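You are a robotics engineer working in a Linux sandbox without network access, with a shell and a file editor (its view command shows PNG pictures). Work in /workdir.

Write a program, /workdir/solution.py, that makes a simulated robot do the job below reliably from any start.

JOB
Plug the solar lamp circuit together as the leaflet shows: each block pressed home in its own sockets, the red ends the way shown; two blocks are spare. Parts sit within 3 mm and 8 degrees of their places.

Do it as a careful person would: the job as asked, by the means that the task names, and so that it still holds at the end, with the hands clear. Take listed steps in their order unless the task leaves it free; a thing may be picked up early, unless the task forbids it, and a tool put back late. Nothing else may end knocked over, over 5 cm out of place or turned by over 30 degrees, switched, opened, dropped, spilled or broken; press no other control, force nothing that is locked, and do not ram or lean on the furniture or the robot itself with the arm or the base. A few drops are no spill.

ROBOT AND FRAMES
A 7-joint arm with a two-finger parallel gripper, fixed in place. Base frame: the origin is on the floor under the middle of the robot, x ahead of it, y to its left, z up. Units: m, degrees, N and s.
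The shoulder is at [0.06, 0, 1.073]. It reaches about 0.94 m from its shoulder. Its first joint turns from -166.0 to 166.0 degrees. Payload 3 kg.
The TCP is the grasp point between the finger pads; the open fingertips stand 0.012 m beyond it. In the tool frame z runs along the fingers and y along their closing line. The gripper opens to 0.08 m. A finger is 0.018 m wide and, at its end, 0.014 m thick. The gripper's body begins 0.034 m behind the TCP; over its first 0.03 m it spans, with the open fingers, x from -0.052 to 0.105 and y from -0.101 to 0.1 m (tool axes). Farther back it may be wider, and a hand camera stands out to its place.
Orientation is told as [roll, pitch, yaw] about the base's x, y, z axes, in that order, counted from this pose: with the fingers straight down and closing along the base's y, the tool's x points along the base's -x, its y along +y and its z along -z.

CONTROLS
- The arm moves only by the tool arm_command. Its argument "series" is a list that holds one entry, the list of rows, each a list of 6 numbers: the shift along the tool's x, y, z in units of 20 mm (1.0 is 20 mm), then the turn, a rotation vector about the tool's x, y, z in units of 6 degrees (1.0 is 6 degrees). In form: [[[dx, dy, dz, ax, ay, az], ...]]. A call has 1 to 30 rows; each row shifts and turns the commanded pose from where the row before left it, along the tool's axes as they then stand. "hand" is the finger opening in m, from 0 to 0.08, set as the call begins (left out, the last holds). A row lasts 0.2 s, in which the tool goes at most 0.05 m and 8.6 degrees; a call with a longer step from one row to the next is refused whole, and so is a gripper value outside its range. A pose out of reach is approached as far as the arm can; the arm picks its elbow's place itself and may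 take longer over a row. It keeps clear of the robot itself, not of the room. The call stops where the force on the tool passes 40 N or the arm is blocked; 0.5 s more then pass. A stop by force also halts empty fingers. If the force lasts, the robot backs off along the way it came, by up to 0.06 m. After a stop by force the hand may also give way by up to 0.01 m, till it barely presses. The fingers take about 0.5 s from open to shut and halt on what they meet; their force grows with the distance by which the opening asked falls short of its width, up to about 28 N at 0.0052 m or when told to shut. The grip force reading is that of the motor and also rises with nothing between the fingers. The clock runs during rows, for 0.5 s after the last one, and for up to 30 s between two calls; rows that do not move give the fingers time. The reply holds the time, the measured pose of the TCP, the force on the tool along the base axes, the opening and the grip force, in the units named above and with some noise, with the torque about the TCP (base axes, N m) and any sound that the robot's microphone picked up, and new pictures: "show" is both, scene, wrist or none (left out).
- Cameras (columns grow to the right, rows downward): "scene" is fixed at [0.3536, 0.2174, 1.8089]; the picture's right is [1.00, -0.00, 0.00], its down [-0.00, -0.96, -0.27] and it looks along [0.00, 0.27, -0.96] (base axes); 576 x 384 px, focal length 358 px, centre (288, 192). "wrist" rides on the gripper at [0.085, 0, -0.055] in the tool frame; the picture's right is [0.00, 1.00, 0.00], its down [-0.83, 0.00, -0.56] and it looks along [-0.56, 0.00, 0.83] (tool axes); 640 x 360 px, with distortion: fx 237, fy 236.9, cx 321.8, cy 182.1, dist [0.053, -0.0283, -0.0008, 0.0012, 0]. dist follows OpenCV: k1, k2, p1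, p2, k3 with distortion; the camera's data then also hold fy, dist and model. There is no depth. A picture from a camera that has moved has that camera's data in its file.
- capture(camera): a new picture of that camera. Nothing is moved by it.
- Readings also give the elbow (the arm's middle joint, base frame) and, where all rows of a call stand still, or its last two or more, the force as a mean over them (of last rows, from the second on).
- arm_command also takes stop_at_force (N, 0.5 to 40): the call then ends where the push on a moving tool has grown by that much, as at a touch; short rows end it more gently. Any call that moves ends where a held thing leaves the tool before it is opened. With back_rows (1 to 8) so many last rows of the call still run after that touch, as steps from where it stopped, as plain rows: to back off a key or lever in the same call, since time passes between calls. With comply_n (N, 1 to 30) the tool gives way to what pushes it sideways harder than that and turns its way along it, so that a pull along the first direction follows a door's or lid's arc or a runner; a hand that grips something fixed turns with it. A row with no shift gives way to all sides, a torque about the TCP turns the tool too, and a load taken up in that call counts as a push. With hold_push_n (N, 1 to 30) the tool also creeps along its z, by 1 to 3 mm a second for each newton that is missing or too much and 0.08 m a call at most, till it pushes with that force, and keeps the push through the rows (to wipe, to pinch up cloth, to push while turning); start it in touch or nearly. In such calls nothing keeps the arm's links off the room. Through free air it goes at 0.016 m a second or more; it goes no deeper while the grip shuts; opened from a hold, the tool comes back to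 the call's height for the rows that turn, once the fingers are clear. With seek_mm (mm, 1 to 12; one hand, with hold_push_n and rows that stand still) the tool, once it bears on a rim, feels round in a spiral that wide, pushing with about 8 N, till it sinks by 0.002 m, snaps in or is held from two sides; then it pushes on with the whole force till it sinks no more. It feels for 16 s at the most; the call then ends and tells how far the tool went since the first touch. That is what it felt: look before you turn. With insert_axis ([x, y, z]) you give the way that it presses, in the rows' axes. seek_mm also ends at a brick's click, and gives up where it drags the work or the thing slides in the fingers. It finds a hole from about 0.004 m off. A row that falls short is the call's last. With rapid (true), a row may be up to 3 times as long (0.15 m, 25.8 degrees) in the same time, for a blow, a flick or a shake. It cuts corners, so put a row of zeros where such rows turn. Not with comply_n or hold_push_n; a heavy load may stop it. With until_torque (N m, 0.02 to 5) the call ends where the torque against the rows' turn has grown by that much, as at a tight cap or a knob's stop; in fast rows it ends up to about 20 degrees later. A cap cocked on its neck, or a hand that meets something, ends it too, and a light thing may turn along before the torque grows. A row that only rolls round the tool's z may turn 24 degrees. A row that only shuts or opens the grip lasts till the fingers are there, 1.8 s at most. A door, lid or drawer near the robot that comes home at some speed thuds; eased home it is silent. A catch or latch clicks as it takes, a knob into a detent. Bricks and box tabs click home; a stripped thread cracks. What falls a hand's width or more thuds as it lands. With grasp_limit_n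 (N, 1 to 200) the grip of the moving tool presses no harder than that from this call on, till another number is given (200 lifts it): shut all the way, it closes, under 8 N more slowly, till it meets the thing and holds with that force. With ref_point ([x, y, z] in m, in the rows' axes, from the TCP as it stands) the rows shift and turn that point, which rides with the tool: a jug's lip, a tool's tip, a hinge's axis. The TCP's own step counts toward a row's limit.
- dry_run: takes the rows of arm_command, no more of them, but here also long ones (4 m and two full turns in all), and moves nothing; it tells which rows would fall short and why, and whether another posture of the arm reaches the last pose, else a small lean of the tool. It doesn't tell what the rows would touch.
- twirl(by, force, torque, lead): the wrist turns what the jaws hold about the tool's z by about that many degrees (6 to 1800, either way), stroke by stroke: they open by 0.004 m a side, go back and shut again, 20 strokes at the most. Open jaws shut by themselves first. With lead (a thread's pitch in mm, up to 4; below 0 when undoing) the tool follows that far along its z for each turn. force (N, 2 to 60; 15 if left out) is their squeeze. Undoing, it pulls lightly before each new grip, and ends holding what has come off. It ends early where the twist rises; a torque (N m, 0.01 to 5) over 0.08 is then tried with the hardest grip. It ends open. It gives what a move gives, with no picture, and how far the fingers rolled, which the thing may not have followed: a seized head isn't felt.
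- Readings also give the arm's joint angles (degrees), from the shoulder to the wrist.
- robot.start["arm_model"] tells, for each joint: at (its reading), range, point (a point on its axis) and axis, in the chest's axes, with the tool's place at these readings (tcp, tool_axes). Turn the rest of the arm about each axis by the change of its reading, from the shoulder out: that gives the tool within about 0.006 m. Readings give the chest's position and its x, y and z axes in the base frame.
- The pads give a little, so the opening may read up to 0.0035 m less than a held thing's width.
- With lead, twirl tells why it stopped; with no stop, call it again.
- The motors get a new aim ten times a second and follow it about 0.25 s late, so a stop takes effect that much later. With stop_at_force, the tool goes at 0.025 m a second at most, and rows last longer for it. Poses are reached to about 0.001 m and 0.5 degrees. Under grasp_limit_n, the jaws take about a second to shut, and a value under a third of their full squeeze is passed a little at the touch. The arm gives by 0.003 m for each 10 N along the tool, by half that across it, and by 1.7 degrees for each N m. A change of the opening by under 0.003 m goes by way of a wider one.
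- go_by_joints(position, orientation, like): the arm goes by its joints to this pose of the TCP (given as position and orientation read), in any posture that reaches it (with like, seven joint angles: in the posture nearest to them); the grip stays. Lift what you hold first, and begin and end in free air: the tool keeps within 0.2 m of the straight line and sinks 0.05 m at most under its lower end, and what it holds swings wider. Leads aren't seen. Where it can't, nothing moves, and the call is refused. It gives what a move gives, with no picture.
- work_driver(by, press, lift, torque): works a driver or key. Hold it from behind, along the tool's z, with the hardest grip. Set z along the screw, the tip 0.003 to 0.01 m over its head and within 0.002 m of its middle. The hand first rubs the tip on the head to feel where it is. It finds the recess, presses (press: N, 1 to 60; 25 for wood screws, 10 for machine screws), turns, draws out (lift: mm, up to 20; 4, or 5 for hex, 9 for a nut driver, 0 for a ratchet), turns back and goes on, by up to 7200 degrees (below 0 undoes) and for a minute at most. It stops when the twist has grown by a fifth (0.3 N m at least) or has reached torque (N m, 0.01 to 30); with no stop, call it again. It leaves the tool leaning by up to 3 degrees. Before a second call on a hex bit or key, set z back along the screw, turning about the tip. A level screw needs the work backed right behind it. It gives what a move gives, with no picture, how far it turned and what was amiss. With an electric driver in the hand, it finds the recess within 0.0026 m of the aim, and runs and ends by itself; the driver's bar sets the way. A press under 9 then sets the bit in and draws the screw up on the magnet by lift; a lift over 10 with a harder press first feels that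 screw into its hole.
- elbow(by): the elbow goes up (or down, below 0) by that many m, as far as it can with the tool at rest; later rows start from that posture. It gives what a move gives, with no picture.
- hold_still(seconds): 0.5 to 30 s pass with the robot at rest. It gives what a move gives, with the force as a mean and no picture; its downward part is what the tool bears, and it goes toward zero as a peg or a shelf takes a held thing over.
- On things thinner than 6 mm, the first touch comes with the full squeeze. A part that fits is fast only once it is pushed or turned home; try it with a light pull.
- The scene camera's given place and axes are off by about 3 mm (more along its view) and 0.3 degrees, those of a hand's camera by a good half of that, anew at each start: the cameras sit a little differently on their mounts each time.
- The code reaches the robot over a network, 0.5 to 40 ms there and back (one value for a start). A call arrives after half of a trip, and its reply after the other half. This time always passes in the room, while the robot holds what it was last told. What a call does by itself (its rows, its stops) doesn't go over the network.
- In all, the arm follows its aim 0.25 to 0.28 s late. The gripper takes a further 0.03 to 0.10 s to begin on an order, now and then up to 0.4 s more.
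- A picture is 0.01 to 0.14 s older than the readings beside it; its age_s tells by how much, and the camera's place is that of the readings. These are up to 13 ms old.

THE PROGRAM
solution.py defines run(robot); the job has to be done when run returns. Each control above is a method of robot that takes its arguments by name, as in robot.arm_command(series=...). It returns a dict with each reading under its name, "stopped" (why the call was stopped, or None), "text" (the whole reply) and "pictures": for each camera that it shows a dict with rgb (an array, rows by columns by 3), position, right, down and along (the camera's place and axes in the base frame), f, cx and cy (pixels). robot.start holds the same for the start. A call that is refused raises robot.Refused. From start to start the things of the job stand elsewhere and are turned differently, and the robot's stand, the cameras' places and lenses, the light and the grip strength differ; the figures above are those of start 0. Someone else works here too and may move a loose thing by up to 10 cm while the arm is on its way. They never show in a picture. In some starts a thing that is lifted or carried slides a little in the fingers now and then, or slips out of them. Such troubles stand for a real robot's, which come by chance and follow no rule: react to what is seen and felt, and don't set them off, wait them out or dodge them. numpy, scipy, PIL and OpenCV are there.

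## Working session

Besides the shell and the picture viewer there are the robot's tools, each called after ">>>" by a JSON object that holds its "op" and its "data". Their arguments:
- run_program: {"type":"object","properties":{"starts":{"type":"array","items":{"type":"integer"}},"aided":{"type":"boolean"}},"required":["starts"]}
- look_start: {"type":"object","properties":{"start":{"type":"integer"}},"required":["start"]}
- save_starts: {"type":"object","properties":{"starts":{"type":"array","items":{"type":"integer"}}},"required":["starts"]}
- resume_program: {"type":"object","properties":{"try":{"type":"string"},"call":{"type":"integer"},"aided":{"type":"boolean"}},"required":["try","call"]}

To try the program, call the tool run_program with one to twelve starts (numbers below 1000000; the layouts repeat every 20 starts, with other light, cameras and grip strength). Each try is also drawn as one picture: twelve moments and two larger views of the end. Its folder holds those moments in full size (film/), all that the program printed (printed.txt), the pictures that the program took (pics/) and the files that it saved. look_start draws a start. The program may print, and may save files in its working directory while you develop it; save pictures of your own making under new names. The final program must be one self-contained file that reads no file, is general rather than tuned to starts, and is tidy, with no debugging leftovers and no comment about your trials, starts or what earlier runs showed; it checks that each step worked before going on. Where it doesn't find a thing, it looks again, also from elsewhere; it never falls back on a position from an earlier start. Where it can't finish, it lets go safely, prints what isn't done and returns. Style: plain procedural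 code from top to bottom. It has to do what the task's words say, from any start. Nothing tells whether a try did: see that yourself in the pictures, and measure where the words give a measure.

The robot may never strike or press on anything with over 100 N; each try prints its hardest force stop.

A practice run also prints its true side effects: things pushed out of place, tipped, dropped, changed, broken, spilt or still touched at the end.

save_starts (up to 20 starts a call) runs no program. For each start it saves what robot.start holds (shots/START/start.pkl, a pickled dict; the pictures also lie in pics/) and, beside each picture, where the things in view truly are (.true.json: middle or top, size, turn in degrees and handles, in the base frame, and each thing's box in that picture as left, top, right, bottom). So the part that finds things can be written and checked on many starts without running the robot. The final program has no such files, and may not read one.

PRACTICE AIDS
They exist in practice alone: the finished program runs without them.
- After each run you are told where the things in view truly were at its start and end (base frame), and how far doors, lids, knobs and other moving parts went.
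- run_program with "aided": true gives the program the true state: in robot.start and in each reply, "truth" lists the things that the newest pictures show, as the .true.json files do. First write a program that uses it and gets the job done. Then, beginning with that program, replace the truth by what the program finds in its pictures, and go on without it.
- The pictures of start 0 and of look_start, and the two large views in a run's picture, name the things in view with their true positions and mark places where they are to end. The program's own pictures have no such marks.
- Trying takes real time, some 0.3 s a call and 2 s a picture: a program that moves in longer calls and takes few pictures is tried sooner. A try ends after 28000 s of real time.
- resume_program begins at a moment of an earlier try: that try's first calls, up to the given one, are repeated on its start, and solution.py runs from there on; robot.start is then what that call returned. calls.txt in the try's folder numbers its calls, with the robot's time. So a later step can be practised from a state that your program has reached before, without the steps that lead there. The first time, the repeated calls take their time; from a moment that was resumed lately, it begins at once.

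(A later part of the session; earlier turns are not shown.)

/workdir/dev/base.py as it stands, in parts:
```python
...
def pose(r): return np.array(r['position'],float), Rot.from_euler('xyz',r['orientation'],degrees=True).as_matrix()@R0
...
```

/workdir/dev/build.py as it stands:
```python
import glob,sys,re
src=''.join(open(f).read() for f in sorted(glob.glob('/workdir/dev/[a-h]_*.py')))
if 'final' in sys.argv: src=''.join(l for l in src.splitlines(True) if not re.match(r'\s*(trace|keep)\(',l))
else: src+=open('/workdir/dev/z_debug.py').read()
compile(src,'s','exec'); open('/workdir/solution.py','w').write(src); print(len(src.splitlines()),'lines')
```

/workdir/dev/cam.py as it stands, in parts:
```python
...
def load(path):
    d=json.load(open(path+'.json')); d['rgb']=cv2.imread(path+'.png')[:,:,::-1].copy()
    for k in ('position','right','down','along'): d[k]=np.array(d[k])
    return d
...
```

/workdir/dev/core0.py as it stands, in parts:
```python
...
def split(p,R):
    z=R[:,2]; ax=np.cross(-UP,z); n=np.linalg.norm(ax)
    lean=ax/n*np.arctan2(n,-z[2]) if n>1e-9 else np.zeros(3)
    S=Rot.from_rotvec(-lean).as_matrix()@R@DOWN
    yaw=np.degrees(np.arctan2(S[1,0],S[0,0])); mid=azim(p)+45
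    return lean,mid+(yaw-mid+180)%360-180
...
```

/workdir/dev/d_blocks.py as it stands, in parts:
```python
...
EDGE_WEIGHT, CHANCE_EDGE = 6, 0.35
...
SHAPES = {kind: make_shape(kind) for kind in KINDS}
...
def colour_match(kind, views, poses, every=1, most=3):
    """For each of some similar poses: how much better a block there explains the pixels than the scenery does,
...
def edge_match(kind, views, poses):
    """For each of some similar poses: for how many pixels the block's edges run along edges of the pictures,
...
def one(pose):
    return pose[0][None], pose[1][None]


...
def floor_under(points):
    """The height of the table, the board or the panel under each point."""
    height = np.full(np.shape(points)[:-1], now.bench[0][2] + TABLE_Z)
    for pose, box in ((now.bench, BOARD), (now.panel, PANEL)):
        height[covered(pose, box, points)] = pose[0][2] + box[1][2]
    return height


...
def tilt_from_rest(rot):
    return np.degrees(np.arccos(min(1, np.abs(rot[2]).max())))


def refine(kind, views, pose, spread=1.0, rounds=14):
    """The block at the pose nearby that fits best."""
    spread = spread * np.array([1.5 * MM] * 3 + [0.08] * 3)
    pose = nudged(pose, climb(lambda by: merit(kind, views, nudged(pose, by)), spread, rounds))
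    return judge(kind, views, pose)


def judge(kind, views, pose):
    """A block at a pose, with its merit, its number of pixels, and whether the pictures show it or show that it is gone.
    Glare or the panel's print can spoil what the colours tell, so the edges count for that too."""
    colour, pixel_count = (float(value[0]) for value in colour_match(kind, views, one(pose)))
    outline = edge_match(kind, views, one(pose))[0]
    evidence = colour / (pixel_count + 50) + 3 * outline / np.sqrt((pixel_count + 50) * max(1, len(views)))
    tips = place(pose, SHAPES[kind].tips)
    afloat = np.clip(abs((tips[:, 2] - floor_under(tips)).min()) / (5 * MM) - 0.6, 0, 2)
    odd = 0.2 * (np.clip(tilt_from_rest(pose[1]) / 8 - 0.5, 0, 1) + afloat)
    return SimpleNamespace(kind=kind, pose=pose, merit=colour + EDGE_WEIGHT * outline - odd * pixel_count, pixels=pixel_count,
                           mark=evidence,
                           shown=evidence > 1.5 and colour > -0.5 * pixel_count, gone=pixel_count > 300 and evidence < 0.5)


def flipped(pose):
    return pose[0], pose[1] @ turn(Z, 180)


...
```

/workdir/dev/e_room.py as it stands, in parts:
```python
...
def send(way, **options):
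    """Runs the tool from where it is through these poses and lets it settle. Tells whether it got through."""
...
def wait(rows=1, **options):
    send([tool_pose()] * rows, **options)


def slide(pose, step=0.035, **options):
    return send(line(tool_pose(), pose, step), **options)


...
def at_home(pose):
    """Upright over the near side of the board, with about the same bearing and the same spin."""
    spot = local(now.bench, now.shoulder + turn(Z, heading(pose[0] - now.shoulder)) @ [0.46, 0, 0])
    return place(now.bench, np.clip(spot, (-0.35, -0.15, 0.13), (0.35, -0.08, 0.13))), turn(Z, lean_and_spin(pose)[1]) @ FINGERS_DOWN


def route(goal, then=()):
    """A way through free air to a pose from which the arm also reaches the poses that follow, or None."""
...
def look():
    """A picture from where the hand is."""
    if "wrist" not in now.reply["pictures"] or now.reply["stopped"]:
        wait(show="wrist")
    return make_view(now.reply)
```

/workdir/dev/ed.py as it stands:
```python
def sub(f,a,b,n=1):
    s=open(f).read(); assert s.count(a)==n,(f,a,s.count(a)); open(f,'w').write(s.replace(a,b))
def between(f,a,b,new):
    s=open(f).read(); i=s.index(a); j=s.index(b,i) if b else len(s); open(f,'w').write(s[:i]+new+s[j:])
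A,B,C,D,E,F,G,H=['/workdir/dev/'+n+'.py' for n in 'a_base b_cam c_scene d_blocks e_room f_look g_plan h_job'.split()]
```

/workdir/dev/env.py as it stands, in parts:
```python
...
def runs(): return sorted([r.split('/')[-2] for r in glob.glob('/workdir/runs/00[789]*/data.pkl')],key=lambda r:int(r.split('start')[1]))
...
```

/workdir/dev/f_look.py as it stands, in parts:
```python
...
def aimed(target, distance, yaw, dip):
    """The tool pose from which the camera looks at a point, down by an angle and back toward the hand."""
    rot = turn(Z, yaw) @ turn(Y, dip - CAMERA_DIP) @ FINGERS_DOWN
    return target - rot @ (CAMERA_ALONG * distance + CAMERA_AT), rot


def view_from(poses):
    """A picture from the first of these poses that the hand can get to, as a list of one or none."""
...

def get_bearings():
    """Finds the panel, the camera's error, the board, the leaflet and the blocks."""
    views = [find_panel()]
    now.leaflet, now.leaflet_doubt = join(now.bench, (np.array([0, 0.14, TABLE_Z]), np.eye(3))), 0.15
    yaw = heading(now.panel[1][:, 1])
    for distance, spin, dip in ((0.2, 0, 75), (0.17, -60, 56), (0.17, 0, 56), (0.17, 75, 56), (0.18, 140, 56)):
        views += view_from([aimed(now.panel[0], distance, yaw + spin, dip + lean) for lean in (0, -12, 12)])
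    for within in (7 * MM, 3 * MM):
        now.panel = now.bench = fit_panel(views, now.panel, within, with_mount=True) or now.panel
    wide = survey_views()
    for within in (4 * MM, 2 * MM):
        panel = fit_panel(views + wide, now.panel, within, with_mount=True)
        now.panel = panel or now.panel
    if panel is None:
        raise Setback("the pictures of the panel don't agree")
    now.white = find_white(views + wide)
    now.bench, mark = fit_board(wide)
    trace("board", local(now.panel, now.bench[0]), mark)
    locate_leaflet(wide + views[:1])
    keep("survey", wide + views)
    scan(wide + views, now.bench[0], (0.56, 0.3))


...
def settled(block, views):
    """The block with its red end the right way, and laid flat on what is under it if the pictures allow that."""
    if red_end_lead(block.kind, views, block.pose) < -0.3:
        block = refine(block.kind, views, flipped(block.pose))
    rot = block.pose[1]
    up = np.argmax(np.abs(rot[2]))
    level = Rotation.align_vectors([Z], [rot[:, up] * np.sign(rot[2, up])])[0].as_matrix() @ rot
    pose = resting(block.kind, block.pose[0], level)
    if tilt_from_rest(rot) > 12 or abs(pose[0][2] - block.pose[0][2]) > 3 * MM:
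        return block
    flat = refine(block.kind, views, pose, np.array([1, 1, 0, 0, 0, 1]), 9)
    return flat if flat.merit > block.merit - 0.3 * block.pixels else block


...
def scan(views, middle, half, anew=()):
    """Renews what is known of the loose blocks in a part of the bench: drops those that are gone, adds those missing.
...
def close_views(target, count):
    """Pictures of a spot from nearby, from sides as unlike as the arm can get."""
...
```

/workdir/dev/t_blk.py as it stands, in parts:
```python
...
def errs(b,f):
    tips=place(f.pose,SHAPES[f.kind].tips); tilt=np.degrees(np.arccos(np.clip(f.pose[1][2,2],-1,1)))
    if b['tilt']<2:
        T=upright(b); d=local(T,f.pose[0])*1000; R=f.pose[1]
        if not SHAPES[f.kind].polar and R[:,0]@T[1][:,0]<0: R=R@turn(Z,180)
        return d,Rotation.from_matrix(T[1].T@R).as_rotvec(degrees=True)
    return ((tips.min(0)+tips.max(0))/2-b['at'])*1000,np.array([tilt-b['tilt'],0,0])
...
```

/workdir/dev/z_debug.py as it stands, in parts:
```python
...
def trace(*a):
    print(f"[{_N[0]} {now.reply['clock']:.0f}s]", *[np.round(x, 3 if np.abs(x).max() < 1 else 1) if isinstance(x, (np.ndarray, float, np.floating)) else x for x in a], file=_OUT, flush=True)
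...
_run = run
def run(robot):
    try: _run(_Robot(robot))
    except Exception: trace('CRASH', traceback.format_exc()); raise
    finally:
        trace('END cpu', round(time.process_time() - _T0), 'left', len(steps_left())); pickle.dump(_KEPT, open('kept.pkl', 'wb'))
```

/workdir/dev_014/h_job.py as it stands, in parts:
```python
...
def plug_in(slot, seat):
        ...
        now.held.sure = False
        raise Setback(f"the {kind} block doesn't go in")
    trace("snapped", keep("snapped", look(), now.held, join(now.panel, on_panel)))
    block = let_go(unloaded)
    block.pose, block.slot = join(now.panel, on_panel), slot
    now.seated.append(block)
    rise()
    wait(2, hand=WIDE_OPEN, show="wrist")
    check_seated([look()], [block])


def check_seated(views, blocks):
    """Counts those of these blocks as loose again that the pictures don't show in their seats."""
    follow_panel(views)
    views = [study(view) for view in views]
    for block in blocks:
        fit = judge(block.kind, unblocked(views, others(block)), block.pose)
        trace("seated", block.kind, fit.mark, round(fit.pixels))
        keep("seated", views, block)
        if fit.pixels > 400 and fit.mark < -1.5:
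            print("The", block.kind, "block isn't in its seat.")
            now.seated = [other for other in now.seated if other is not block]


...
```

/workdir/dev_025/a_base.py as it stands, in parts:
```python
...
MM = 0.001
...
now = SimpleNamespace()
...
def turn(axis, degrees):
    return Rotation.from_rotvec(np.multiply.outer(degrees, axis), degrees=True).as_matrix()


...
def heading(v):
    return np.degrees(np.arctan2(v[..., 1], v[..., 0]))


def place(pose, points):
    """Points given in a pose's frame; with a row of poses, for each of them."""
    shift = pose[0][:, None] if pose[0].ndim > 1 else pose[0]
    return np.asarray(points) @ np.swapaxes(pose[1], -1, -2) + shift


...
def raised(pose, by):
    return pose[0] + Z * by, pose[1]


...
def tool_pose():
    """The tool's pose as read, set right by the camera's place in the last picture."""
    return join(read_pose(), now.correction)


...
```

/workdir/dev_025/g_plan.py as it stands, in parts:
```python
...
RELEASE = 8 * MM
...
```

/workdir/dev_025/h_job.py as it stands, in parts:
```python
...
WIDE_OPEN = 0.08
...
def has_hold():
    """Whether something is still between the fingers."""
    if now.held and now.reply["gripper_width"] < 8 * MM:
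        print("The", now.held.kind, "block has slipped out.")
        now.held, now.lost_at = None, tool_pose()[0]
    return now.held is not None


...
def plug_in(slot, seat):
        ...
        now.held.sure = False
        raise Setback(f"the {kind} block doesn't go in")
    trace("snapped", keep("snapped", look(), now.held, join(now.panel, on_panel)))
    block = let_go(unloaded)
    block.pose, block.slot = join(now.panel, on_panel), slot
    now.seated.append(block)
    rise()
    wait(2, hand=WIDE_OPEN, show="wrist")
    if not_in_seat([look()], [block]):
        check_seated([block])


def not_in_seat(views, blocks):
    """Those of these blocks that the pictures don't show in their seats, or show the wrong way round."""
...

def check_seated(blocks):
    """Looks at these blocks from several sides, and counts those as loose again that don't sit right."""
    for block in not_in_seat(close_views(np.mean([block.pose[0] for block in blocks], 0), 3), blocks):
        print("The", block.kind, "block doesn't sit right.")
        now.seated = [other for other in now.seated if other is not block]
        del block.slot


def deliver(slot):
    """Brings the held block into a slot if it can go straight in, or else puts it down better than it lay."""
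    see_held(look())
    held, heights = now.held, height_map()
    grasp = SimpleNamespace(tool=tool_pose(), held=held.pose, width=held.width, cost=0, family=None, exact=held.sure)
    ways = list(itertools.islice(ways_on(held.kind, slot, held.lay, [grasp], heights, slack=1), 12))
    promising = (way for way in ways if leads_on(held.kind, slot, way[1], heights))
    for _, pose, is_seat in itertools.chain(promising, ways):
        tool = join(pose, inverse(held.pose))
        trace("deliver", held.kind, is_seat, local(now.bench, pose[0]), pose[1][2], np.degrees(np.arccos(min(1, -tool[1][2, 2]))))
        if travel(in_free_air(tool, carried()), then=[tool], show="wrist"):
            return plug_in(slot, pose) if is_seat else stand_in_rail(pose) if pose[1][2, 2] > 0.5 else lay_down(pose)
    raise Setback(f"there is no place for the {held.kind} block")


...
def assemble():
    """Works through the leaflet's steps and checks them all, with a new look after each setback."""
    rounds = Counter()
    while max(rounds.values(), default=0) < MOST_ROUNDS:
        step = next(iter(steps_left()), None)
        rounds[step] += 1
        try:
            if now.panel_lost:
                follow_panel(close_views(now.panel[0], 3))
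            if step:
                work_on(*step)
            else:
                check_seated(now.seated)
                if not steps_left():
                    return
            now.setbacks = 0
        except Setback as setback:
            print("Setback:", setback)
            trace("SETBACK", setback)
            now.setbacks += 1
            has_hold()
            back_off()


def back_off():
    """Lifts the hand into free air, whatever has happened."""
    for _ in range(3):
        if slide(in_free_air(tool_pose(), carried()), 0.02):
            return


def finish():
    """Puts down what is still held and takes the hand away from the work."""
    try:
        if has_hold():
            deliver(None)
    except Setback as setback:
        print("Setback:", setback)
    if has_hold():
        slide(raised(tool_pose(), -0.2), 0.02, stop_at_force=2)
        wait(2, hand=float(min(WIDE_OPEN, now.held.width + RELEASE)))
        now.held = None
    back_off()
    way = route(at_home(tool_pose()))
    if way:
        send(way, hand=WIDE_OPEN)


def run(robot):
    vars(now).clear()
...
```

```bash
cd /workdir; cp -r dev dev_026 2>/dev/null; rm -f dev_026/*.pkl; python3 - <<'E'
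exec(open('/workdir/dev/ed.py').read())
between(D,'def judge(','def flipped(','''def judge(kind, views, pose):
    """A block at a pose, with its merit, its number of pixels, and whether the pictures show it or show that it is gone.
    Glare or the panel's print can spoil what the colours tell, so the edges count for that too."""
    colour, pixel_count = (float(value[0]) for value in colour_match(kind, views, one(pose)))
    outline = edge_match(kind, views, one(pose))[0]
    by_edges = 3 * outline / np.sqrt((pixel_count + 50) * max(1, len(views)))
    evidence = colour / (pixel_count + 50) + by_edges
    tips = place(pose, SHAPES[kind].tips)
    afloat = np.clip(abs((tips[:, 2] - floor_under(tips)).min()) / (5 * MM) - 0.6, 0, 2)
    odd = 0.2 * (np.clip(tilt_from_rest(pose[1]) / 8 - 0.5, 0, 1) + afloat)
    return SimpleNamespace(kind=kind, pose=pose, merit=colour + EDGE_WEIGHT * outline - odd * pixel_count,
                           pixels=pixel_count, evidence=evidence, shown=evidence > 1.5 and colour > -0.5 * pixel_count,
                           gone=pixel_count > 300 and max(evidence, by_edges) < 0.5)


''')
for f in (D,F,H):
    s=open(f).read().replace('.mark','.evidence'); open(f,'w').write(s)
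sub(F,'''    """The block with its red end the right way, and laid flat on what is under it if the pictures allow that."""
''','''    """The block with its pins and its red end the right way, laid flat on what is under it if the pictures allow that."""
    rolled = refine(block.kind, views, (block.pose[0], block.pose[1] @ turn(X, 180)), 1, 10)
    if rolled.evidence > block.evidence + 0.5 and rolled.merit > block.merit - 0.3 * block.pixels:
        trace("rolled", block.kind, block.evidence, rolled.evidence)
        block = rolled
''')
sub(H,'''    if not_in_seat([look()], [block]):
        check_seated([block])
''','''    check_seated([look()], [block])
''')
between(H,'def check_seated(','def deliver(','''def check_seated(views, blocks):
    """Counts those blocks as loose again that don't sit right, both in these pictures and at a closer look."""
    for block in not_in_seat(views, blocks):
        if not_in_seat(close_views(block.pose[0], 3), [block]):
            print("The", block.kind, "block doesn't sit right.")
            now.seated = [other for other in now.seated if other is not block]
            del block.slot


''')
sub(H,"check_seated(now.seated)","check_seated(close_views(now.panel[0], 3) + overview(), now.seated)")
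sub(F,'''def get_bearings():''','''def overview():
    """A picture of the whole panel from well above it, as a list of one or none."""
    yaw = heading(now.panel[1][:, 1])
    return view_from([aimed(now.panel[0] - turn(Z, yaw + spin) @ X * 0.02, 0.25, yaw + spin, dip)
                      for dip in (80, 70, 60) for spin in (0, 20, -20, 180, 60, -60)])


def get_bearings():''')
between(H,'def finish():','def run(','''def finish():
    """Puts down what is still held and takes the hand away from the work."""
    try:
        if has_hold():
            deliver(None)
    except Setback as setback:
        print("Setback:", setback)
    if has_hold():
        slide(raised(tool_pose(), -0.2), 0.02, stop_at_force=2)
        wait(2, hand=float(min(WIDE_OPEN, now.held.width + RELEASE)))
        now.held = None
    back_off()
    way = tool_pose()[0][2] < now.panel[0][2] + 0.12 and route(at_home(tool_pose()))
    if way:
        send(way, hand=WIDE_OPEN)


''')
E
grep -n "evidence" dev/[a-h]_*.py | cut -c1-160; python3 dev/build.py
```

```text
dev/d_blocks.py:200:    evidence = colour / (pixel_count + 50) + by_edges
dev/d_blocks.py:205:                           pixels=pixel_count, evidence=evidence, shown=evidence > 1.5 and colour > -0.5 * pixel_count,
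dev/d_blocks.py:206:                           gone=pixel_count > 300 and max(evidence, by_edges) < 0.5)
dev/f_look.py:94:    if rolled.evidence > block.evidence + 0.5 and rolled.merit > block.merit - 0.3 * block.pixels:
dev/f_look.py:95:        trace("rolled", block.kind, block.evidence, rolled.evidence)
dev/f_look.py:127:            trace("sighted", kind, strength, local(now.bench, point), fit and (round(fit.evidence, 2), round(fit.merit)))
dev/f_look.py:156:                trace("gone", block.kind, local(now.bench, block.pose[0]), fit.evidence, fit.pixels)
dev/f_look.py:216:    trace("inspected", kind, block.evidence, local(now.bench, block.pose[0]), block.pose[1][2], heading(block.pose[1][:, 0]))
dev/h_job.py:67:    trace("hover", block.kind, fit.evidence, round(fit.pixels), (fit.pose[0] - block.pose[0]) * 1000)
dev/h_job.py:197:        trace("seated", block.kind, round(judge(block.kind, clear, block.pose).evidence, 1), round(judge(block.kind, clear, block.pose).pixels)
1811 lines
```

```bash
cd /workdir; sed -i 's/\.mark\b/.evidence/g' dev/t_*.py; cat dev/t_ev.py | head -40; time python3 dev/t_ev.py all 2>&1 | grep -v sighted | tail -40 | cut -c1-200
```

```text
exec(open('/workdir/dev/t_blk.py').read())
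def job(r):
    global trace,search
    V,B=load(r); out=[]; trace=quiet
    vars(now).update(seated=[],held=None,leaflet_doubt=0,random=np.random.default_rng(0))
    rec=[]; s0=SEARCH
    def search(kind,views,point):
        f=s0(kind,views,point)
        if f:
            b=min(B,key=lambda b:np.linalg.norm(b['at']-f.pose[0])); d=np.linalg.norm(b['at']-f.pose[0])
            rec.append((r,kind,'true' if d<0.02 and b['kind']==kind else 'other' if d<0.025 else 'none',f.evidence,f.sharpness,f.pixels,f.merit))
        return f
    t=time.time(); S=[v for v in V if v.tag in('high','cal','survey')]
    scan(S,now.bench[0],(.56,.3)); t=time.time()-t
    for b in B:
        f=min([f for f in now.blocks if f.kind==b['kind']],key=lambda f:np.linalg.norm(f.pose[0]-b['at']),default=None)
        if f is None: out.append(f"MISS {b['kind']}"); continue
        d,a=errs(b,f)
        if np.abs(d).max()>4 or np.abs(a).max()>10: out.append(f"BAD {b['kind']} {b['tilt']} {d.round()} {a.round()} m{f.evidence:.1f} s{f.sharpness:.1f}")
    print(r,f'{t:.0f}s n={len(now.blocks)} minmark {min(f.evidence for f in now.blocks):.2f}',*out,flush=True)
    pickle.dump((now.blocks,now.panel,now.leaflet),open(f'/workdir/runs/{r}/world.pkl','wb'))
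    return rec
SEARCH=search
import multiprocessing as mp
R=[x for o in mp.Pool(2).map(job,[r for r in runs() if r.split('start')[1] in sys.argv[1].split(',') or sys.argv[1]=='all'],1) for x in o]
pickle.dump(R,open('/workdir/dev/ev.pkl','wb'))
for t in ('true','other','none'):
    A=np.array([x[3:] for x in R if x[2]==t]); print(t,len(A))
    for k,n in enumerate(('mark','sharp','pix','merit')): print('  ',n,np.percentile(A[:,k],[0,2,10,50,90,98,100]).round(2))
print([(x[0][-2:],x[1],round(x[3],1),round(x[4],1),int(x[5])) for x in R if x[2]=='true' and (x[3]<1.2 or x[4]<0.5)])
print([(x[0][-2:],x[1],round(x[3],1),round(x[4],1),int(x[5])) for x in R if x[2]=='none' and x[3]+3*x[4]>1])
multiprocessing.pool.RemoteTraceback: 
"""
Traceback (most recent call last):
  File "/workdir/dev/t_ev.py", line 14, in job
    scan(S,now.bench[0],(.56,.3)); t=time.time()-t
    ~~~~^^^^^^^^^^^^^^^^^^^^^^^^^
  File "/workdir/dev/f_look.py", line 161, in scan
    found = missing_kinds() and discover(unblocked(views, now.blocks), middle, half, anew)
                                ~~~~~~~~^^^^^^^^^^^^^^^^^^^^^^^^^^^^^^^^^^^^^^^^^^^^^^^^^^
  File "/workdir/dev/f_look.py", line 126, in discover
    fit = spot.fits[kind] = search(kind, views, point, hints)
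                            ~~~~~~^^^^^^^^^^^^^^^^^^^^^^^^^^^
TypeError: search() takes 3 positional arguments but 4 were given
"""

The above exception was the direct cause of the following exception:

Traceback (most recent call last):
  File "/workdir/dev/t_ev.py", line 25, in <module>
    R=[x for o in mp.Pool(2).map(job,[r for r in runs() if r.split('start')[1] in sys.argv[1].split(',') or sys.argv[1]=='all'],1) for x in o]
                  ~~~~~~~~~~~~~~^^^^^^^^^^^^^^^^^^^^^^^^^^^^^^^^^^^^^^^^^^^^^^^^^^^^^^^^^^^^^^^^^^^^^^^^^^^^^^^^^^^^^^^^^^^^^^^^^^
TypeError: search() takes 3 positional arguments but 4 were given
real	1m5.686s
user	2m2.097s
sys	0m2.282s
```

```bash
cd /workdir; cat > dev/t_ev.py <<'E'
exec(open('/workdir/dev/t_blk.py').read())
def job(r):
    global trace
    V,B=load(r); out=[]; trace=lambda *a: out.append(str(a)) if a[0]=='rolled' else None
    vars(now).update(seated=[],held=None,leaflet_doubt=0,random=np.random.default_rng(0))
    t=time.time(); S=[v for v in V if v.tag in('high','cal','survey')]
    scan(S,now.bench[0],(.56,.3)); t=time.time()-t
    for b in B:
        f=min([f for f in now.blocks if f.kind==b['kind']],key=lambda f:np.linalg.norm(f.pose[0]-b['at']),default=None)
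        if f is None: out.append(f"MISS {b['kind']}"); continue
        d,a=errs(b,f)
        if np.abs(d).max()>4 or np.abs(a).max()>10: out.append(f"BAD {b['kind']} {b['tilt']} {d.round()} {a.round()} m{f.evidence:.1f}")
    print(r,f'{t:.0f}s n={len(now.blocks)} minmark {min(f.evidence for f in now.blocks):.2f}',*out,flush=True)
import multiprocessing as mp
mp.Pool(2).map(job,[r for r in runs() if r.split('start')[1] in sys.argv[1].split(',') or sys.argv[1]=='all'],1)
E
time python3 dev/t_ev.py all 2>&1 | tail -40 | cut -c1-260
```

```text
008_start1 36s n=14 minmark 4.31
009_start0 37s n=14 minmark 4.60
008_start2 36s n=14 minmark 4.30
008_start3 36s n=14 minmark 4.44
007_start5 42s n=14 minmark 4.31
008_start4 43s n=14 minmark 4.55 ('rolled', 'lamp', np.float64(5.165344134693809), np.float64(6.237904113034425))
007_start6 40s n=14 minmark 3.86
009_start7 40s n=14 minmark 4.01
008_start9 37s n=14 minmark 4.50
009_start8 38s n=14 minmark 5.16
008_start11 37s n=14 minmark 5.01
009_start10 38s n=14 minmark 4.64
009_start12 40s n=14 minmark 3.78
009_start13 42s n=14 minmark 4.41
009_start14 37s n=14 minmark 4.25
009_start15 36s n=14 minmark 1.50
009_start16 38s n=14 minmark 4.34
009_start17 37s n=14 minmark 3.87 BAD lamp 90 [-2. -2.  2.] [13.  0.  0.] m5.1
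009_start19 34s n=14 minmark 3.46 BAD link 0 [ 0. -0.  7.] [-9. 24.  4.] m3.5 BAD link 0 [-1.  4. -2.] [15.  7.  2.] m5.2
009_start18 35s n=14 minmark 2.83 BAD link 0 [-2.  4. -3.] [17.  8.  3.] m2.8
real	6m45.427s
user	13m8.455s
sys	0m6.989s
```

>>> {"op": "run_program", "data": {"starts": [42,47,50,51,53,59,92,64]}}

```text
start 42: the program ran to its end; ended at 1103 s after 539 calls; force stops 0; side effects: none; picture: runs/027_start42/film.png
truly, at the start (base frame, m): solar block middle [0.267, 0.818, 0.778], turned -172.0 degrees; diode block middle [0.291, 0.429, 0.78], turned -111.0 degrees; capacitor block middle [0.101, 0.817, 0.773], turned -71.0 degrees; fuse block middle [0.721, 0.326, 0.771], turned -154.0 degrees; resistor block middle [0.117, 0.729, 0.782], turned 76.0 degrees; lamp block middle [0.648, 0.516, 0.759], turned 106.0 degrees; link block middle [0.04, 0.732, 0.768], turned 82.0 degrees; link block middle [0.529, 0.238, 0.777], turned 28.0 degrees; link block middle [0.353, 0.387, 0.777], turned 103.0 degrees; link block middle [0.591, 0.148, 0.757], turned 4.0 degrees; link block middle [0.39, 0.761, 0.757], turned 67.0 degrees; link block middle [0.461, 0.272, 0.777], turned -27.0 degrees; spare resistor block middle [0.59, 0.245, 0.782], turned -45.0 degrees
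truly, at the end (base frame, m): solar block middle [0.36, 0.629, 0.786], turned 45.0 degrees; diode block middle [0.402, 0.629, 0.788], turned 135.0 degrees; capacitor block middle [0.402, 0.586, 0.791], turned 45.0 degrees; fuse block middle [0.445, 0.586, 0.788], turned -45.0 degrees; resistor block middle [0.487, 0.501, 0.788], turned 45.0 degrees; lamp block middle [0.445, 0.459, 0.791], turned 45.0 degrees; link block middle [0.318, 0.586, 0.785], turned -135.0 degrees; link block middle [0.402, 0.459, 0.785], turned 135.0 degrees; link block middle [0.317, 0.544, 0.785], turned 135.0 degrees; link block middle [0.36, 0.544, 0.785], turned 45.0 degrees; link block middle [0.487, 0.544, 0.785], turned 134.0 degrees; link block middle [0.36, 0.502, 0.785], turned -45.0 degrees; socket panel middle [0.402, 0.544, 0.77], turned -45.0 degrees; circuit work board middle [0.385, 0.527, 0.762], turned -45.0 degrees; circuit leaflet middle [0.674, 0.693, 0.883], turned -55.0 degrees; spare lamp block middle [0.227, 0.777, 0.785], turned -45.0 degrees
All twelve blocks are plugged in.

start 47: the program ran to its end; ended at 784 s after 387 calls; force stops 0; side effects: none; picture: runs/027_start47/film.png
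truly, at the start (base frame, m): solar block middle [0.4, 0.72, 0.778], turned 145.0 degrees; diode block middle [0.301, 0.411, 0.78], turned 98.0 degrees; capacitor block middle [0.202, 0.549, 0.782], turned 96.0 degrees; fuse block middle [0.504, 0.438, 0.78], turned 116.0 degrees; resistor block middle [0.243, 0.694, 0.78], turned 92.0 degrees; lamp block middle [0.444, 0.277, 0.783], turned 74.0 degrees; link block middle [0.293, 0.478, 0.777], turned 34.0 degrees; link block middle [0.408, 0.336, 0.777], turned 10.0 degrees; link block middle [0.253, 0.816, 0.777], turned 94.0 degrees; link block middle [0.233, 0.484, 0.777], turned -91.0 degrees; link block middle [0.116, 0.625, 0.777], turned 144.0 degrees; link block middle [0.54, 0.247, 0.777], turned 145.0 degrees
truly, at the end (base frame, m): solar block middle [0.325, 0.665, 0.786], turned 45.0 degrees; diode block middle [0.368, 0.665, 0.788], turned 135.0 degrees; capacitor block middle [0.367, 0.622, 0.791], turned 45.0 degrees; fuse block middle [0.41, 0.622, 0.788], turned 135.0 degrees; resistor block middle [0.452, 0.537, 0.788], turned 46.0 degrees; lamp block middle [0.41, 0.495, 0.791], turned 45.0 degrees; link block middle [0.367, 0.495, 0.785], turned 135.0 degrees; link block middle [0.325, 0.537, 0.785], turned 136.0 degrees; link block middle [0.452, 0.58, 0.785], turned 135.0 degrees; link block middle [0.283, 0.58, 0.785], turned -45.0 degrees; link block middle [0.325, 0.58, 0.785], turned -135.0 degrees; link block middle [0.283, 0.622, 0.785], turned -135.0 degrees; socket panel middle [0.367, 0.58, 0.77], turned -45.0 degrees; circuit work board middle [0.35, 0.562, 0.762], turned -45.0 degrees; circuit leaflet middle [0.527, 0.777, 0.883], turned -45.0 degrees; spare lamp block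 middle [0.192, 0.812, 0.785], turned -45.0 degrees
All twelve blocks are plugged in.

start 50: the program ran to its end; ended at 915 s after 457 calls; force stops 0; side effects: none; picture: runs/027_start50/film.png
truly, at the start (base frame, m): solar block middle [0.444, 0.483, 0.778], turned 104.0 degrees; diode block middle [0.683, -0.14, 0.78], turned -133.0 degrees; capacitor block middle [0.705, 0.377, 0.773], turned 45.0 degrees; fuse block middle [0.515, -0.189, 0.771], turned 149.0 degrees; resistor block middle [0.71, 0.495, 0.763], turned 179.0 degrees; lamp block middle [0.452, 0.091, 0.783], turned -40.0 degrees; link block middle [0.41, 0.439, 0.777], turned -177.0 degrees; link block middle [0.437, 0.167, 0.777], turned -31.0 degrees; link block middle [0.43, 0.329, 0.777], turned 78.0 degrees; link block middle [0.453, -0.082, 0.777], turned -135.0 degrees; link block middle [0.556, 0.61, 0.768], turned -145.0 degrees; link block middle [0.549, -0.008, 0.777], turned -48.0 degrees; spare resistor block middle [0.49, -0.144, 0.782], turned -90.0 degrees; socket panel middle [0.57, 0.2, 0.77], turned -90.0 degrees; circuit work board middle [0.545, 0.2, 0.762], turned -90.0 degrees
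truly, at the end (base frame, m): solar block middle [0.6, 0.29, 0.786], turned 0.0 degrees; diode block middle [0.63, 0.26, 0.788], turned 91.0 degrees; capacitor block middle [0.6, 0.23, 0.791], turned 0.0 degrees; fuse block middle [0.63, 0.2, 0.788], turned -90.0 degrees; resistor block middle [0.6, 0.11, 0.788], turned 0.0 degrees; lamp block middle [0.54, 0.11, 0.791], turned 0.0 degrees; link block middle [0.51, 0.14, 0.785], turned -90.0 degrees; link block middle [0.54, 0.29, 0.785], turned 0.0 degrees; link block middle [0.51, 0.26, 0.785], turned 90.0 degrees; link block middle [0.54, 0.23, 0.785], turned 0.0 degrees; link block middle [0.63, 0.14, 0.785], turned -90.0 degrees; link block middle [0.51, 0.2, 0.785], turned 90.0 degrees; socket panel middle [0.57, 0.2, 0.77], turned -90.0 degrees; circuit work board middle [0.545, 0.2, 0.762], turned -90.0 degrees; circuit leaflet middle [0.86, 0.192, 0.883], turned -96.0 degrees; spare lamp block middle [0.61, 0.489, 0.785], turned -90.0 degrees
Setback: the link block has slid in the fingers
All twelve blocks are plugged in.

start 51: the program ran to its end; ended at 1231 s after 592 calls; force stops 0; side effects: none; picture: runs/027_start51/film.png
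truly, at the start (base frame, m): solar block middle [0.482, 0.641, 0.769], turned 129.0 degrees; diode block middle [0.483, 0.35, 0.78], turned 151.0 degrees; capacitor block middle [0.353, 0.31, 0.782], turned -117.0 degrees; fuse block middle [0.402, -0.015, 0.78], turned -114.0 degrees; resistor block middle [0.395, 0.467, 0.78], turned 174.0 degrees; lamp block middle [0.37, 0.054, 0.783], turned 135.0 degrees; link block middle [0.627, 0.155, 0.777], turned 83.0 degrees; link block middle [0.42, 0.033, 0.777], turned 103.0 degrees; link block middle [0.447, 0.6, 0.768], turned -149.0 degrees; link block middle [0.601, -0.05, 0.766], turned 48.0 degrees; link block middle [0.66, 0.362, 0.768], turned 162.0 degrees; link block middle [0.582, -0.131, 0.777], turned -147.0 degrees; spare resistor block middle [0.44, -0.144, 0.782], turned -90.0 degrees; socket panel middle [0.52, 0.2, 0.77], turned -90.0 degrees; circuit work board middle [0.495, 0.2, 0.762], turned -90.0 degrees
truly, at the end (base frame, m): solar block middle [0.55, 0.29, 0.786], turned -1.0 degrees; diode block middle [0.579, 0.259, 0.788], turned 89.0 degrees; capacitor block middle [0.549, 0.23, 0.791], turned -1.0 degrees; fuse block middle [0.579, 0.199, 0.788], turned -90.0 degrees; resistor block middle [0.548, 0.11, 0.788], turned 0.0 degrees; lamp block middle [0.488, 0.11, 0.791], turned 0.0 degrees; link block middle [0.459, 0.201, 0.785], turned -91.0 degrees; link block middle [0.458, 0.141, 0.785], turned -91.0 degrees; link block middle [0.489, 0.23, 0.785], turned 180.0 degrees; link block middle [0.578, 0.139, 0.785], turned 89.0 degrees; link block middle [0.49, 0.29, 0.785], turned 180.0 degrees; link block middle [0.459, 0.261, 0.785], turned -91.0 degrees; socket panel middle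 [0.519, 0.2, 0.77], turned -91.0 degrees; circuit work board middle [0.495, 0.2, 0.762], turned -90.0 degrees; circuit leaflet middle [0.792, 0.092, 0.883], turned -95.0 degrees; spare lamp block middle [0.56, 0.489, 0.785], turned -90.0 degrees
Setback: the solar block isn't where it was
Setback: the solar block isn't where it was
All twelve blocks are plugged in.

start 53: the program ran to its end; ended at 1222 s after 610 calls; force stops 0; side effects: none; picture: runs/027_start53/film.png
truly, at the start (base frame, m): solar block middle [0.024, 0.788, 0.768], turned -109.0 degrees; diode block middle [0.47, 0.372, 0.78], turned -148.0 degrees; capacitor block middle [-0.063, 0.654, 0.765], turned -17.0 degrees; fuse block middle [0.599, 0.404, 0.78], turned 19.0 degrees; resistor block middle [0.327, 0.803, 0.759], turned 53.0 degrees; lamp block middle [0.526, 0.338, 0.783], turned 148.0 degrees; link block middle [0.356, 0.685, 0.777], turned 122.0 degrees; link block middle [0.409, 0.308, 0.777], turned 51.0 degrees; link block middle [0.395, 0.64, 0.777], turned 166.0 degrees; link block middle [0.153, 0.544, 0.777], turned 137.0 degrees; link block middle [0.069, 0.522, 0.757], turned 78.0 degrees; link block middle [0.407, 0.461, 0.777], turned 180.0 degrees; circuit work board middle [0.279, 0.562, 0.762], turned -45.0 degrees; socket panel middle [0.297, 0.58, 0.77], turned -45.0 degrees
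truly, at the end (base frame, m): solar block middle [0.254, 0.664, 0.786], turned 45.0 degrees; diode block middle [0.296, 0.664, 0.788], turned 136.0 degrees; capacitor block middle [0.296, 0.621, 0.791], turned 45.0 degrees; fuse block middle [0.339, 0.621, 0.788], turned -45.0 degrees; resistor block middle [0.381, 0.537, 0.788], turned -135.0 degrees; lamp block middle [0.339, 0.494, 0.791], turned 45.0 degrees; link block middle [0.254, 0.579, 0.785], turned -135.0 degrees; link block middle [0.212, 0.579, 0.785], turned 135.0 degrees; link block middle [0.212, 0.621, 0.785], turned 45.0 degrees; link block middle [0.254, 0.536, 0.785], turned 135.0 degrees; link block middle [0.381, 0.579, 0.785], turned 135.0 degrees; link block middle [0.297, 0.494, 0.785], turned -45.0 degrees; socket panel middle [0.296, 0.579, 0.77], turned -45.0 degrees; circuit work board middle [0.279, 0.562, 0.762], turned -45.0 degrees; circuit leaflet middle [0.483, 0.815, 0.883], turned -42.0 degrees; spare lamp block middle [0.121, 0.812, 0.785], turned -45.0 degrees
Setback: the diode block has slid in the fingers
Setback: the lift was stopped
The fuse block has slipped out.
All twelve blocks are plugged in.

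start 59: the program ran to its end; ended at 978 s after 481 calls; force stops 0; side effects: none; picture: runs/027_start59/film.png
truly, at the start (base frame, m): solar block middle [0.22, 0.719, 0.778], turned -106.0 degrees; diode block middle [0.484, 0.513, 0.771], turned 132.0 degrees; capacitor block middle [-0.044, 0.593, 0.766], turned -113.0 degrees; fuse block middle [0.353, 0.237, 0.78], turned -154.0 degrees; resistor block middle [0.104, 0.48, 0.78], turned -133.0 degrees; lamp block middle [0.479, 0.327, 0.768], turned 130.0 degrees; link block middle [0.217, 0.826, 0.765], turned -140.0 degrees; link block middle [0.448, 0.554, 0.768], turned -125.0 degrees; link block middle [-0.064, 0.803, 0.768], turned -20.0 degrees; link block middle [0.453, 0.298, 0.777], turned -74.0 degrees; link block middle [-0.138, 0.728, 0.768], turned -81.0 degrees; link block middle [0.204, 0.375, 0.777], turned -83.0 degrees; socket panel middle [0.262, 0.544, 0.77], turned -45.0 degrees; circuit work board middle [0.244, 0.527, 0.762], turned -45.0 degrees; spare resistor block middle [0.448, 0.245, 0.782], turned -45.0 degrees; circuit leaflet middle [0.473, 0.745, 0.883], turned -48.0 degrees
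truly, at the end (base frame, m): solar block middle [0.22, 0.629, 0.786], turned 45.0 degrees; diode block middle [0.262, 0.629, 0.788], turned 135.0 degrees; capacitor block middle [0.262, 0.587, 0.791], turned 45.0 degrees; fuse block middle [0.304, 0.587, 0.788], turned 135.0 degrees; resistor block middle [0.347, 0.502, 0.788], turned -135.0 degrees; lamp block middle [0.304, 0.459, 0.791], turned 45.0 degrees; link block middle [0.347, 0.544, 0.785], turned 135.0 degrees; link block middle [0.262, 0.459, 0.785], turned -45.0 degrees; link block middle [0.219, 0.544, 0.785], turned -135.0 degrees; link block middle [0.177, 0.544, 0.785], turned -46.0 degrees; link block middle [0.177, 0.587, 0.785], turned 45.0 degrees; link block middle [0.219, 0.502, 0.785], turned -45.0 degrees; socket panel middle [0.262, 0.544, 0.77], turned -45.0 degrees; circuit work board middle [0.244, 0.527, 0.762], turned -45.0 degrees; circuit leaflet middle [0.473, 0.745, 0.883], turned -48.0 degrees; spare lamp block middle [0.086, 0.777, 0.785], turned -45.0 degrees
All twelve blocks are plugged in.

start 92: the program ran to its end; ended at 1857 s after 854 calls; force stops 0; side effects: circuit orange on the floor; picture: runs/027_start92/film.png
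truly, at the start (base frame, m): solar block middle [0.132, 0.771, 0.778], turned -134.0 degrees; diode block middle [0.235, 0.502, 0.78], turned -50.0 degrees; capacitor block middle [0.034, 0.782, 0.759], turned -117.0 degrees; fuse block middle [0.704, 0.349, 0.78], turned -159.0 degrees; resistor block middle [0.349, 0.425, 0.78], turned -55.0 degrees; lamp block middle [0.609, 0.493, 0.783], turned 57.0 degrees; link block middle [0.289, 0.641, 0.777], turned -126.0 degrees; link block middle [0.466, 0.407, 0.766], turned 32.0 degrees; link block middle [0.161, 0.74, 0.777], turned 162.0 degrees; link block middle [0.629, 0.313, 0.777], turned 135.0 degrees; link block middle [0.209, 0.547, 0.777], turned -35.0 degrees; link block middle [0.778, 0.453, 0.768], turned -74.0 degrees; circuit work board middle [0.385, 0.527, 0.762], turned -45.0 degrees; socket panel middle [0.403, 0.544, 0.77], turned -45.0 degrees; spare resistor block middle [0.59, 0.245, 0.782], turned -45.0 degrees
truly, at the end (base frame, m): solar block middle [0.132, 0.771, 0.778], turned -134.0 degrees; capacitor block middle [0.034, 0.782, 0.759], turned -117.0 degrees; fuse block middle [0.704, 0.349, 0.78], turned -159.0 degrees; resistor block middle [0.349, 0.425, 0.78], turned -55.0 degrees; lamp block middle [0.609, 0.493, 0.783], turned 57.0 degrees; link block middle [0.403, 0.459, 0.785], turned -45.0 degrees; link block middle [0.36, 0.544, 0.785], turned 44.0 degrees; link block middle [0.318, 0.586, 0.785], turned -135.0 degrees; link block middle [0.36, 0.501, 0.785], turned 135.0 degrees; link block middle [0.318, 0.544, 0.785], turned -45.0 degrees; link block middle [0.488, 0.544, 0.785], turned 135.0 degrees; spare lamp block middle [0.227, 0.777, 0.785], turned -45.0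 degrees; socket panel middle [0.403, 0.544, 0.77], turned -45.0 degrees; circuit work board middle [0.385, 0.527, 0.762], turned -45.0 degrees
Setback: the arm was stopped on its way
The link block has slipped out.
Setback: the panel isn't where it was
Setback: the panel isn't where it was
Setback: the panel isn't where it was
The diode block has slipped out.
Setback: no diode block is to be seen
Setback: no diode block is to be seen
Setback: no diode block is to be seen
Setback: no diode block is to be seen
Setback: no diode block is to be seen
Setback: no diode block is to be seen
Setback: no diode block is to be seen
Setback: no diode block is to be seen
Setback: no diode block is to be seen
Setback: no diode block is to be seen
Setback: no diode block is to be seen
Setback: no diode block is to be seen
Setback: no diode block is to be seen
Setback: no diode block is to be seen
Setback: no diode block is to be seen
Setback: no diode block is to be seen
Setback: no diode block is to be seen
Setback: no diode block is to be seen
Setback: no diode block is to be seen
Not done: the diode block at (-60, 60) mm on the panel.
Not done: the solar block at (-90, 30) mm on the panel.
Not done: the fuse block at (0, 60) mm on the panel.
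Not done: the capacitor block at (-30, 30) mm on the panel.
Not done: the lamp block at (90, -30) mm on the panel.
Not done: the resistor block at (90, 30) mm on the panel.

start 64: the program ran to its end; ended at 1079 s after 531 calls; force stops 0; side effects: none; picture: runs/027_start64/film.png
truly, at the start (base frame, m): solar block middle [0.134, 0.67, 0.778], turned 174.0 degrees; diode block middle [0.427, 0.397, 0.768], turned 54.0 degrees; capacitor block middle [-0.016, 0.614, 0.782], turned -135.0 degrees; fuse block middle [0.518, 0.294, 0.78], turned -92.0 degrees; resistor block middle [-0.053, 0.801, 0.765], turned -50.0 degrees; lamp block middle [0.427, 0.499, 0.783], turned 165.0 degrees; link block middle [0.117, 0.508, 0.777], turned 174.0 degrees; link block middle [0.287, 0.334, 0.777], turned 106.0 degrees; link block middle [0.038, 0.593, 0.777], turned 14.0 degrees; link block middle [0.545, 0.518, 0.757], turned -13.0 degrees; link block middle [0.087, 0.541, 0.777], turned -92.0 degrees; link block middle [0.382, 0.214, 0.777], turned 48.0 degrees; socket panel middle [0.262, 0.544, 0.77], turned -45.0 degrees; circuit work board middle [0.244, 0.527, 0.762], turned -45.0 degrees; spare resistor block middle [0.448, 0.245, 0.782], turned -45.0 degrees; spare lamp block middle [0.086, 0.777, 0.785], turned -45.0 degrees
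truly, at the end (base frame, m): solar block middle [0.219, 0.628, 0.786], turned 45.0 degrees; diode block middle [0.261, 0.628, 0.788], turned 135.0 degrees; capacitor block middle [0.262, 0.586, 0.791], turned 45.0 degrees; fuse block middle [0.304, 0.586, 0.788], turned -45.0 degrees; resistor block middle [0.347, 0.501, 0.788], turned -135.0 degrees; lamp block middle [0.304, 0.459, 0.791], turned 45.0 degrees; link block middle [0.177, 0.543, 0.785], turned -44.0 degrees; link block middle [0.177, 0.586, 0.785], turned 45.0 degrees; link block middle [0.262, 0.459, 0.785], turned -45.0 degrees; link block middle [0.347, 0.544, 0.785], turned 135.0 degrees; link block middle [0.219, 0.501, 0.785], turned -45.0 degrees; link block middle [0.219, 0.544, 0.785], turned -135.0 degrees; socket panel middle [0.262, 0.544, 0.77], turned -45.0 degrees; circuit work board middle [0.244, 0.527, 0.762], turned -45.0 degrees; circuit leaflet middle [0.527, 0.705, 0.883], turned -43.0 degrees; spare lamp block middle [0.086, 0.777, 0.785], turned -45.0 degrees
All twelve blocks are plugged in.
```

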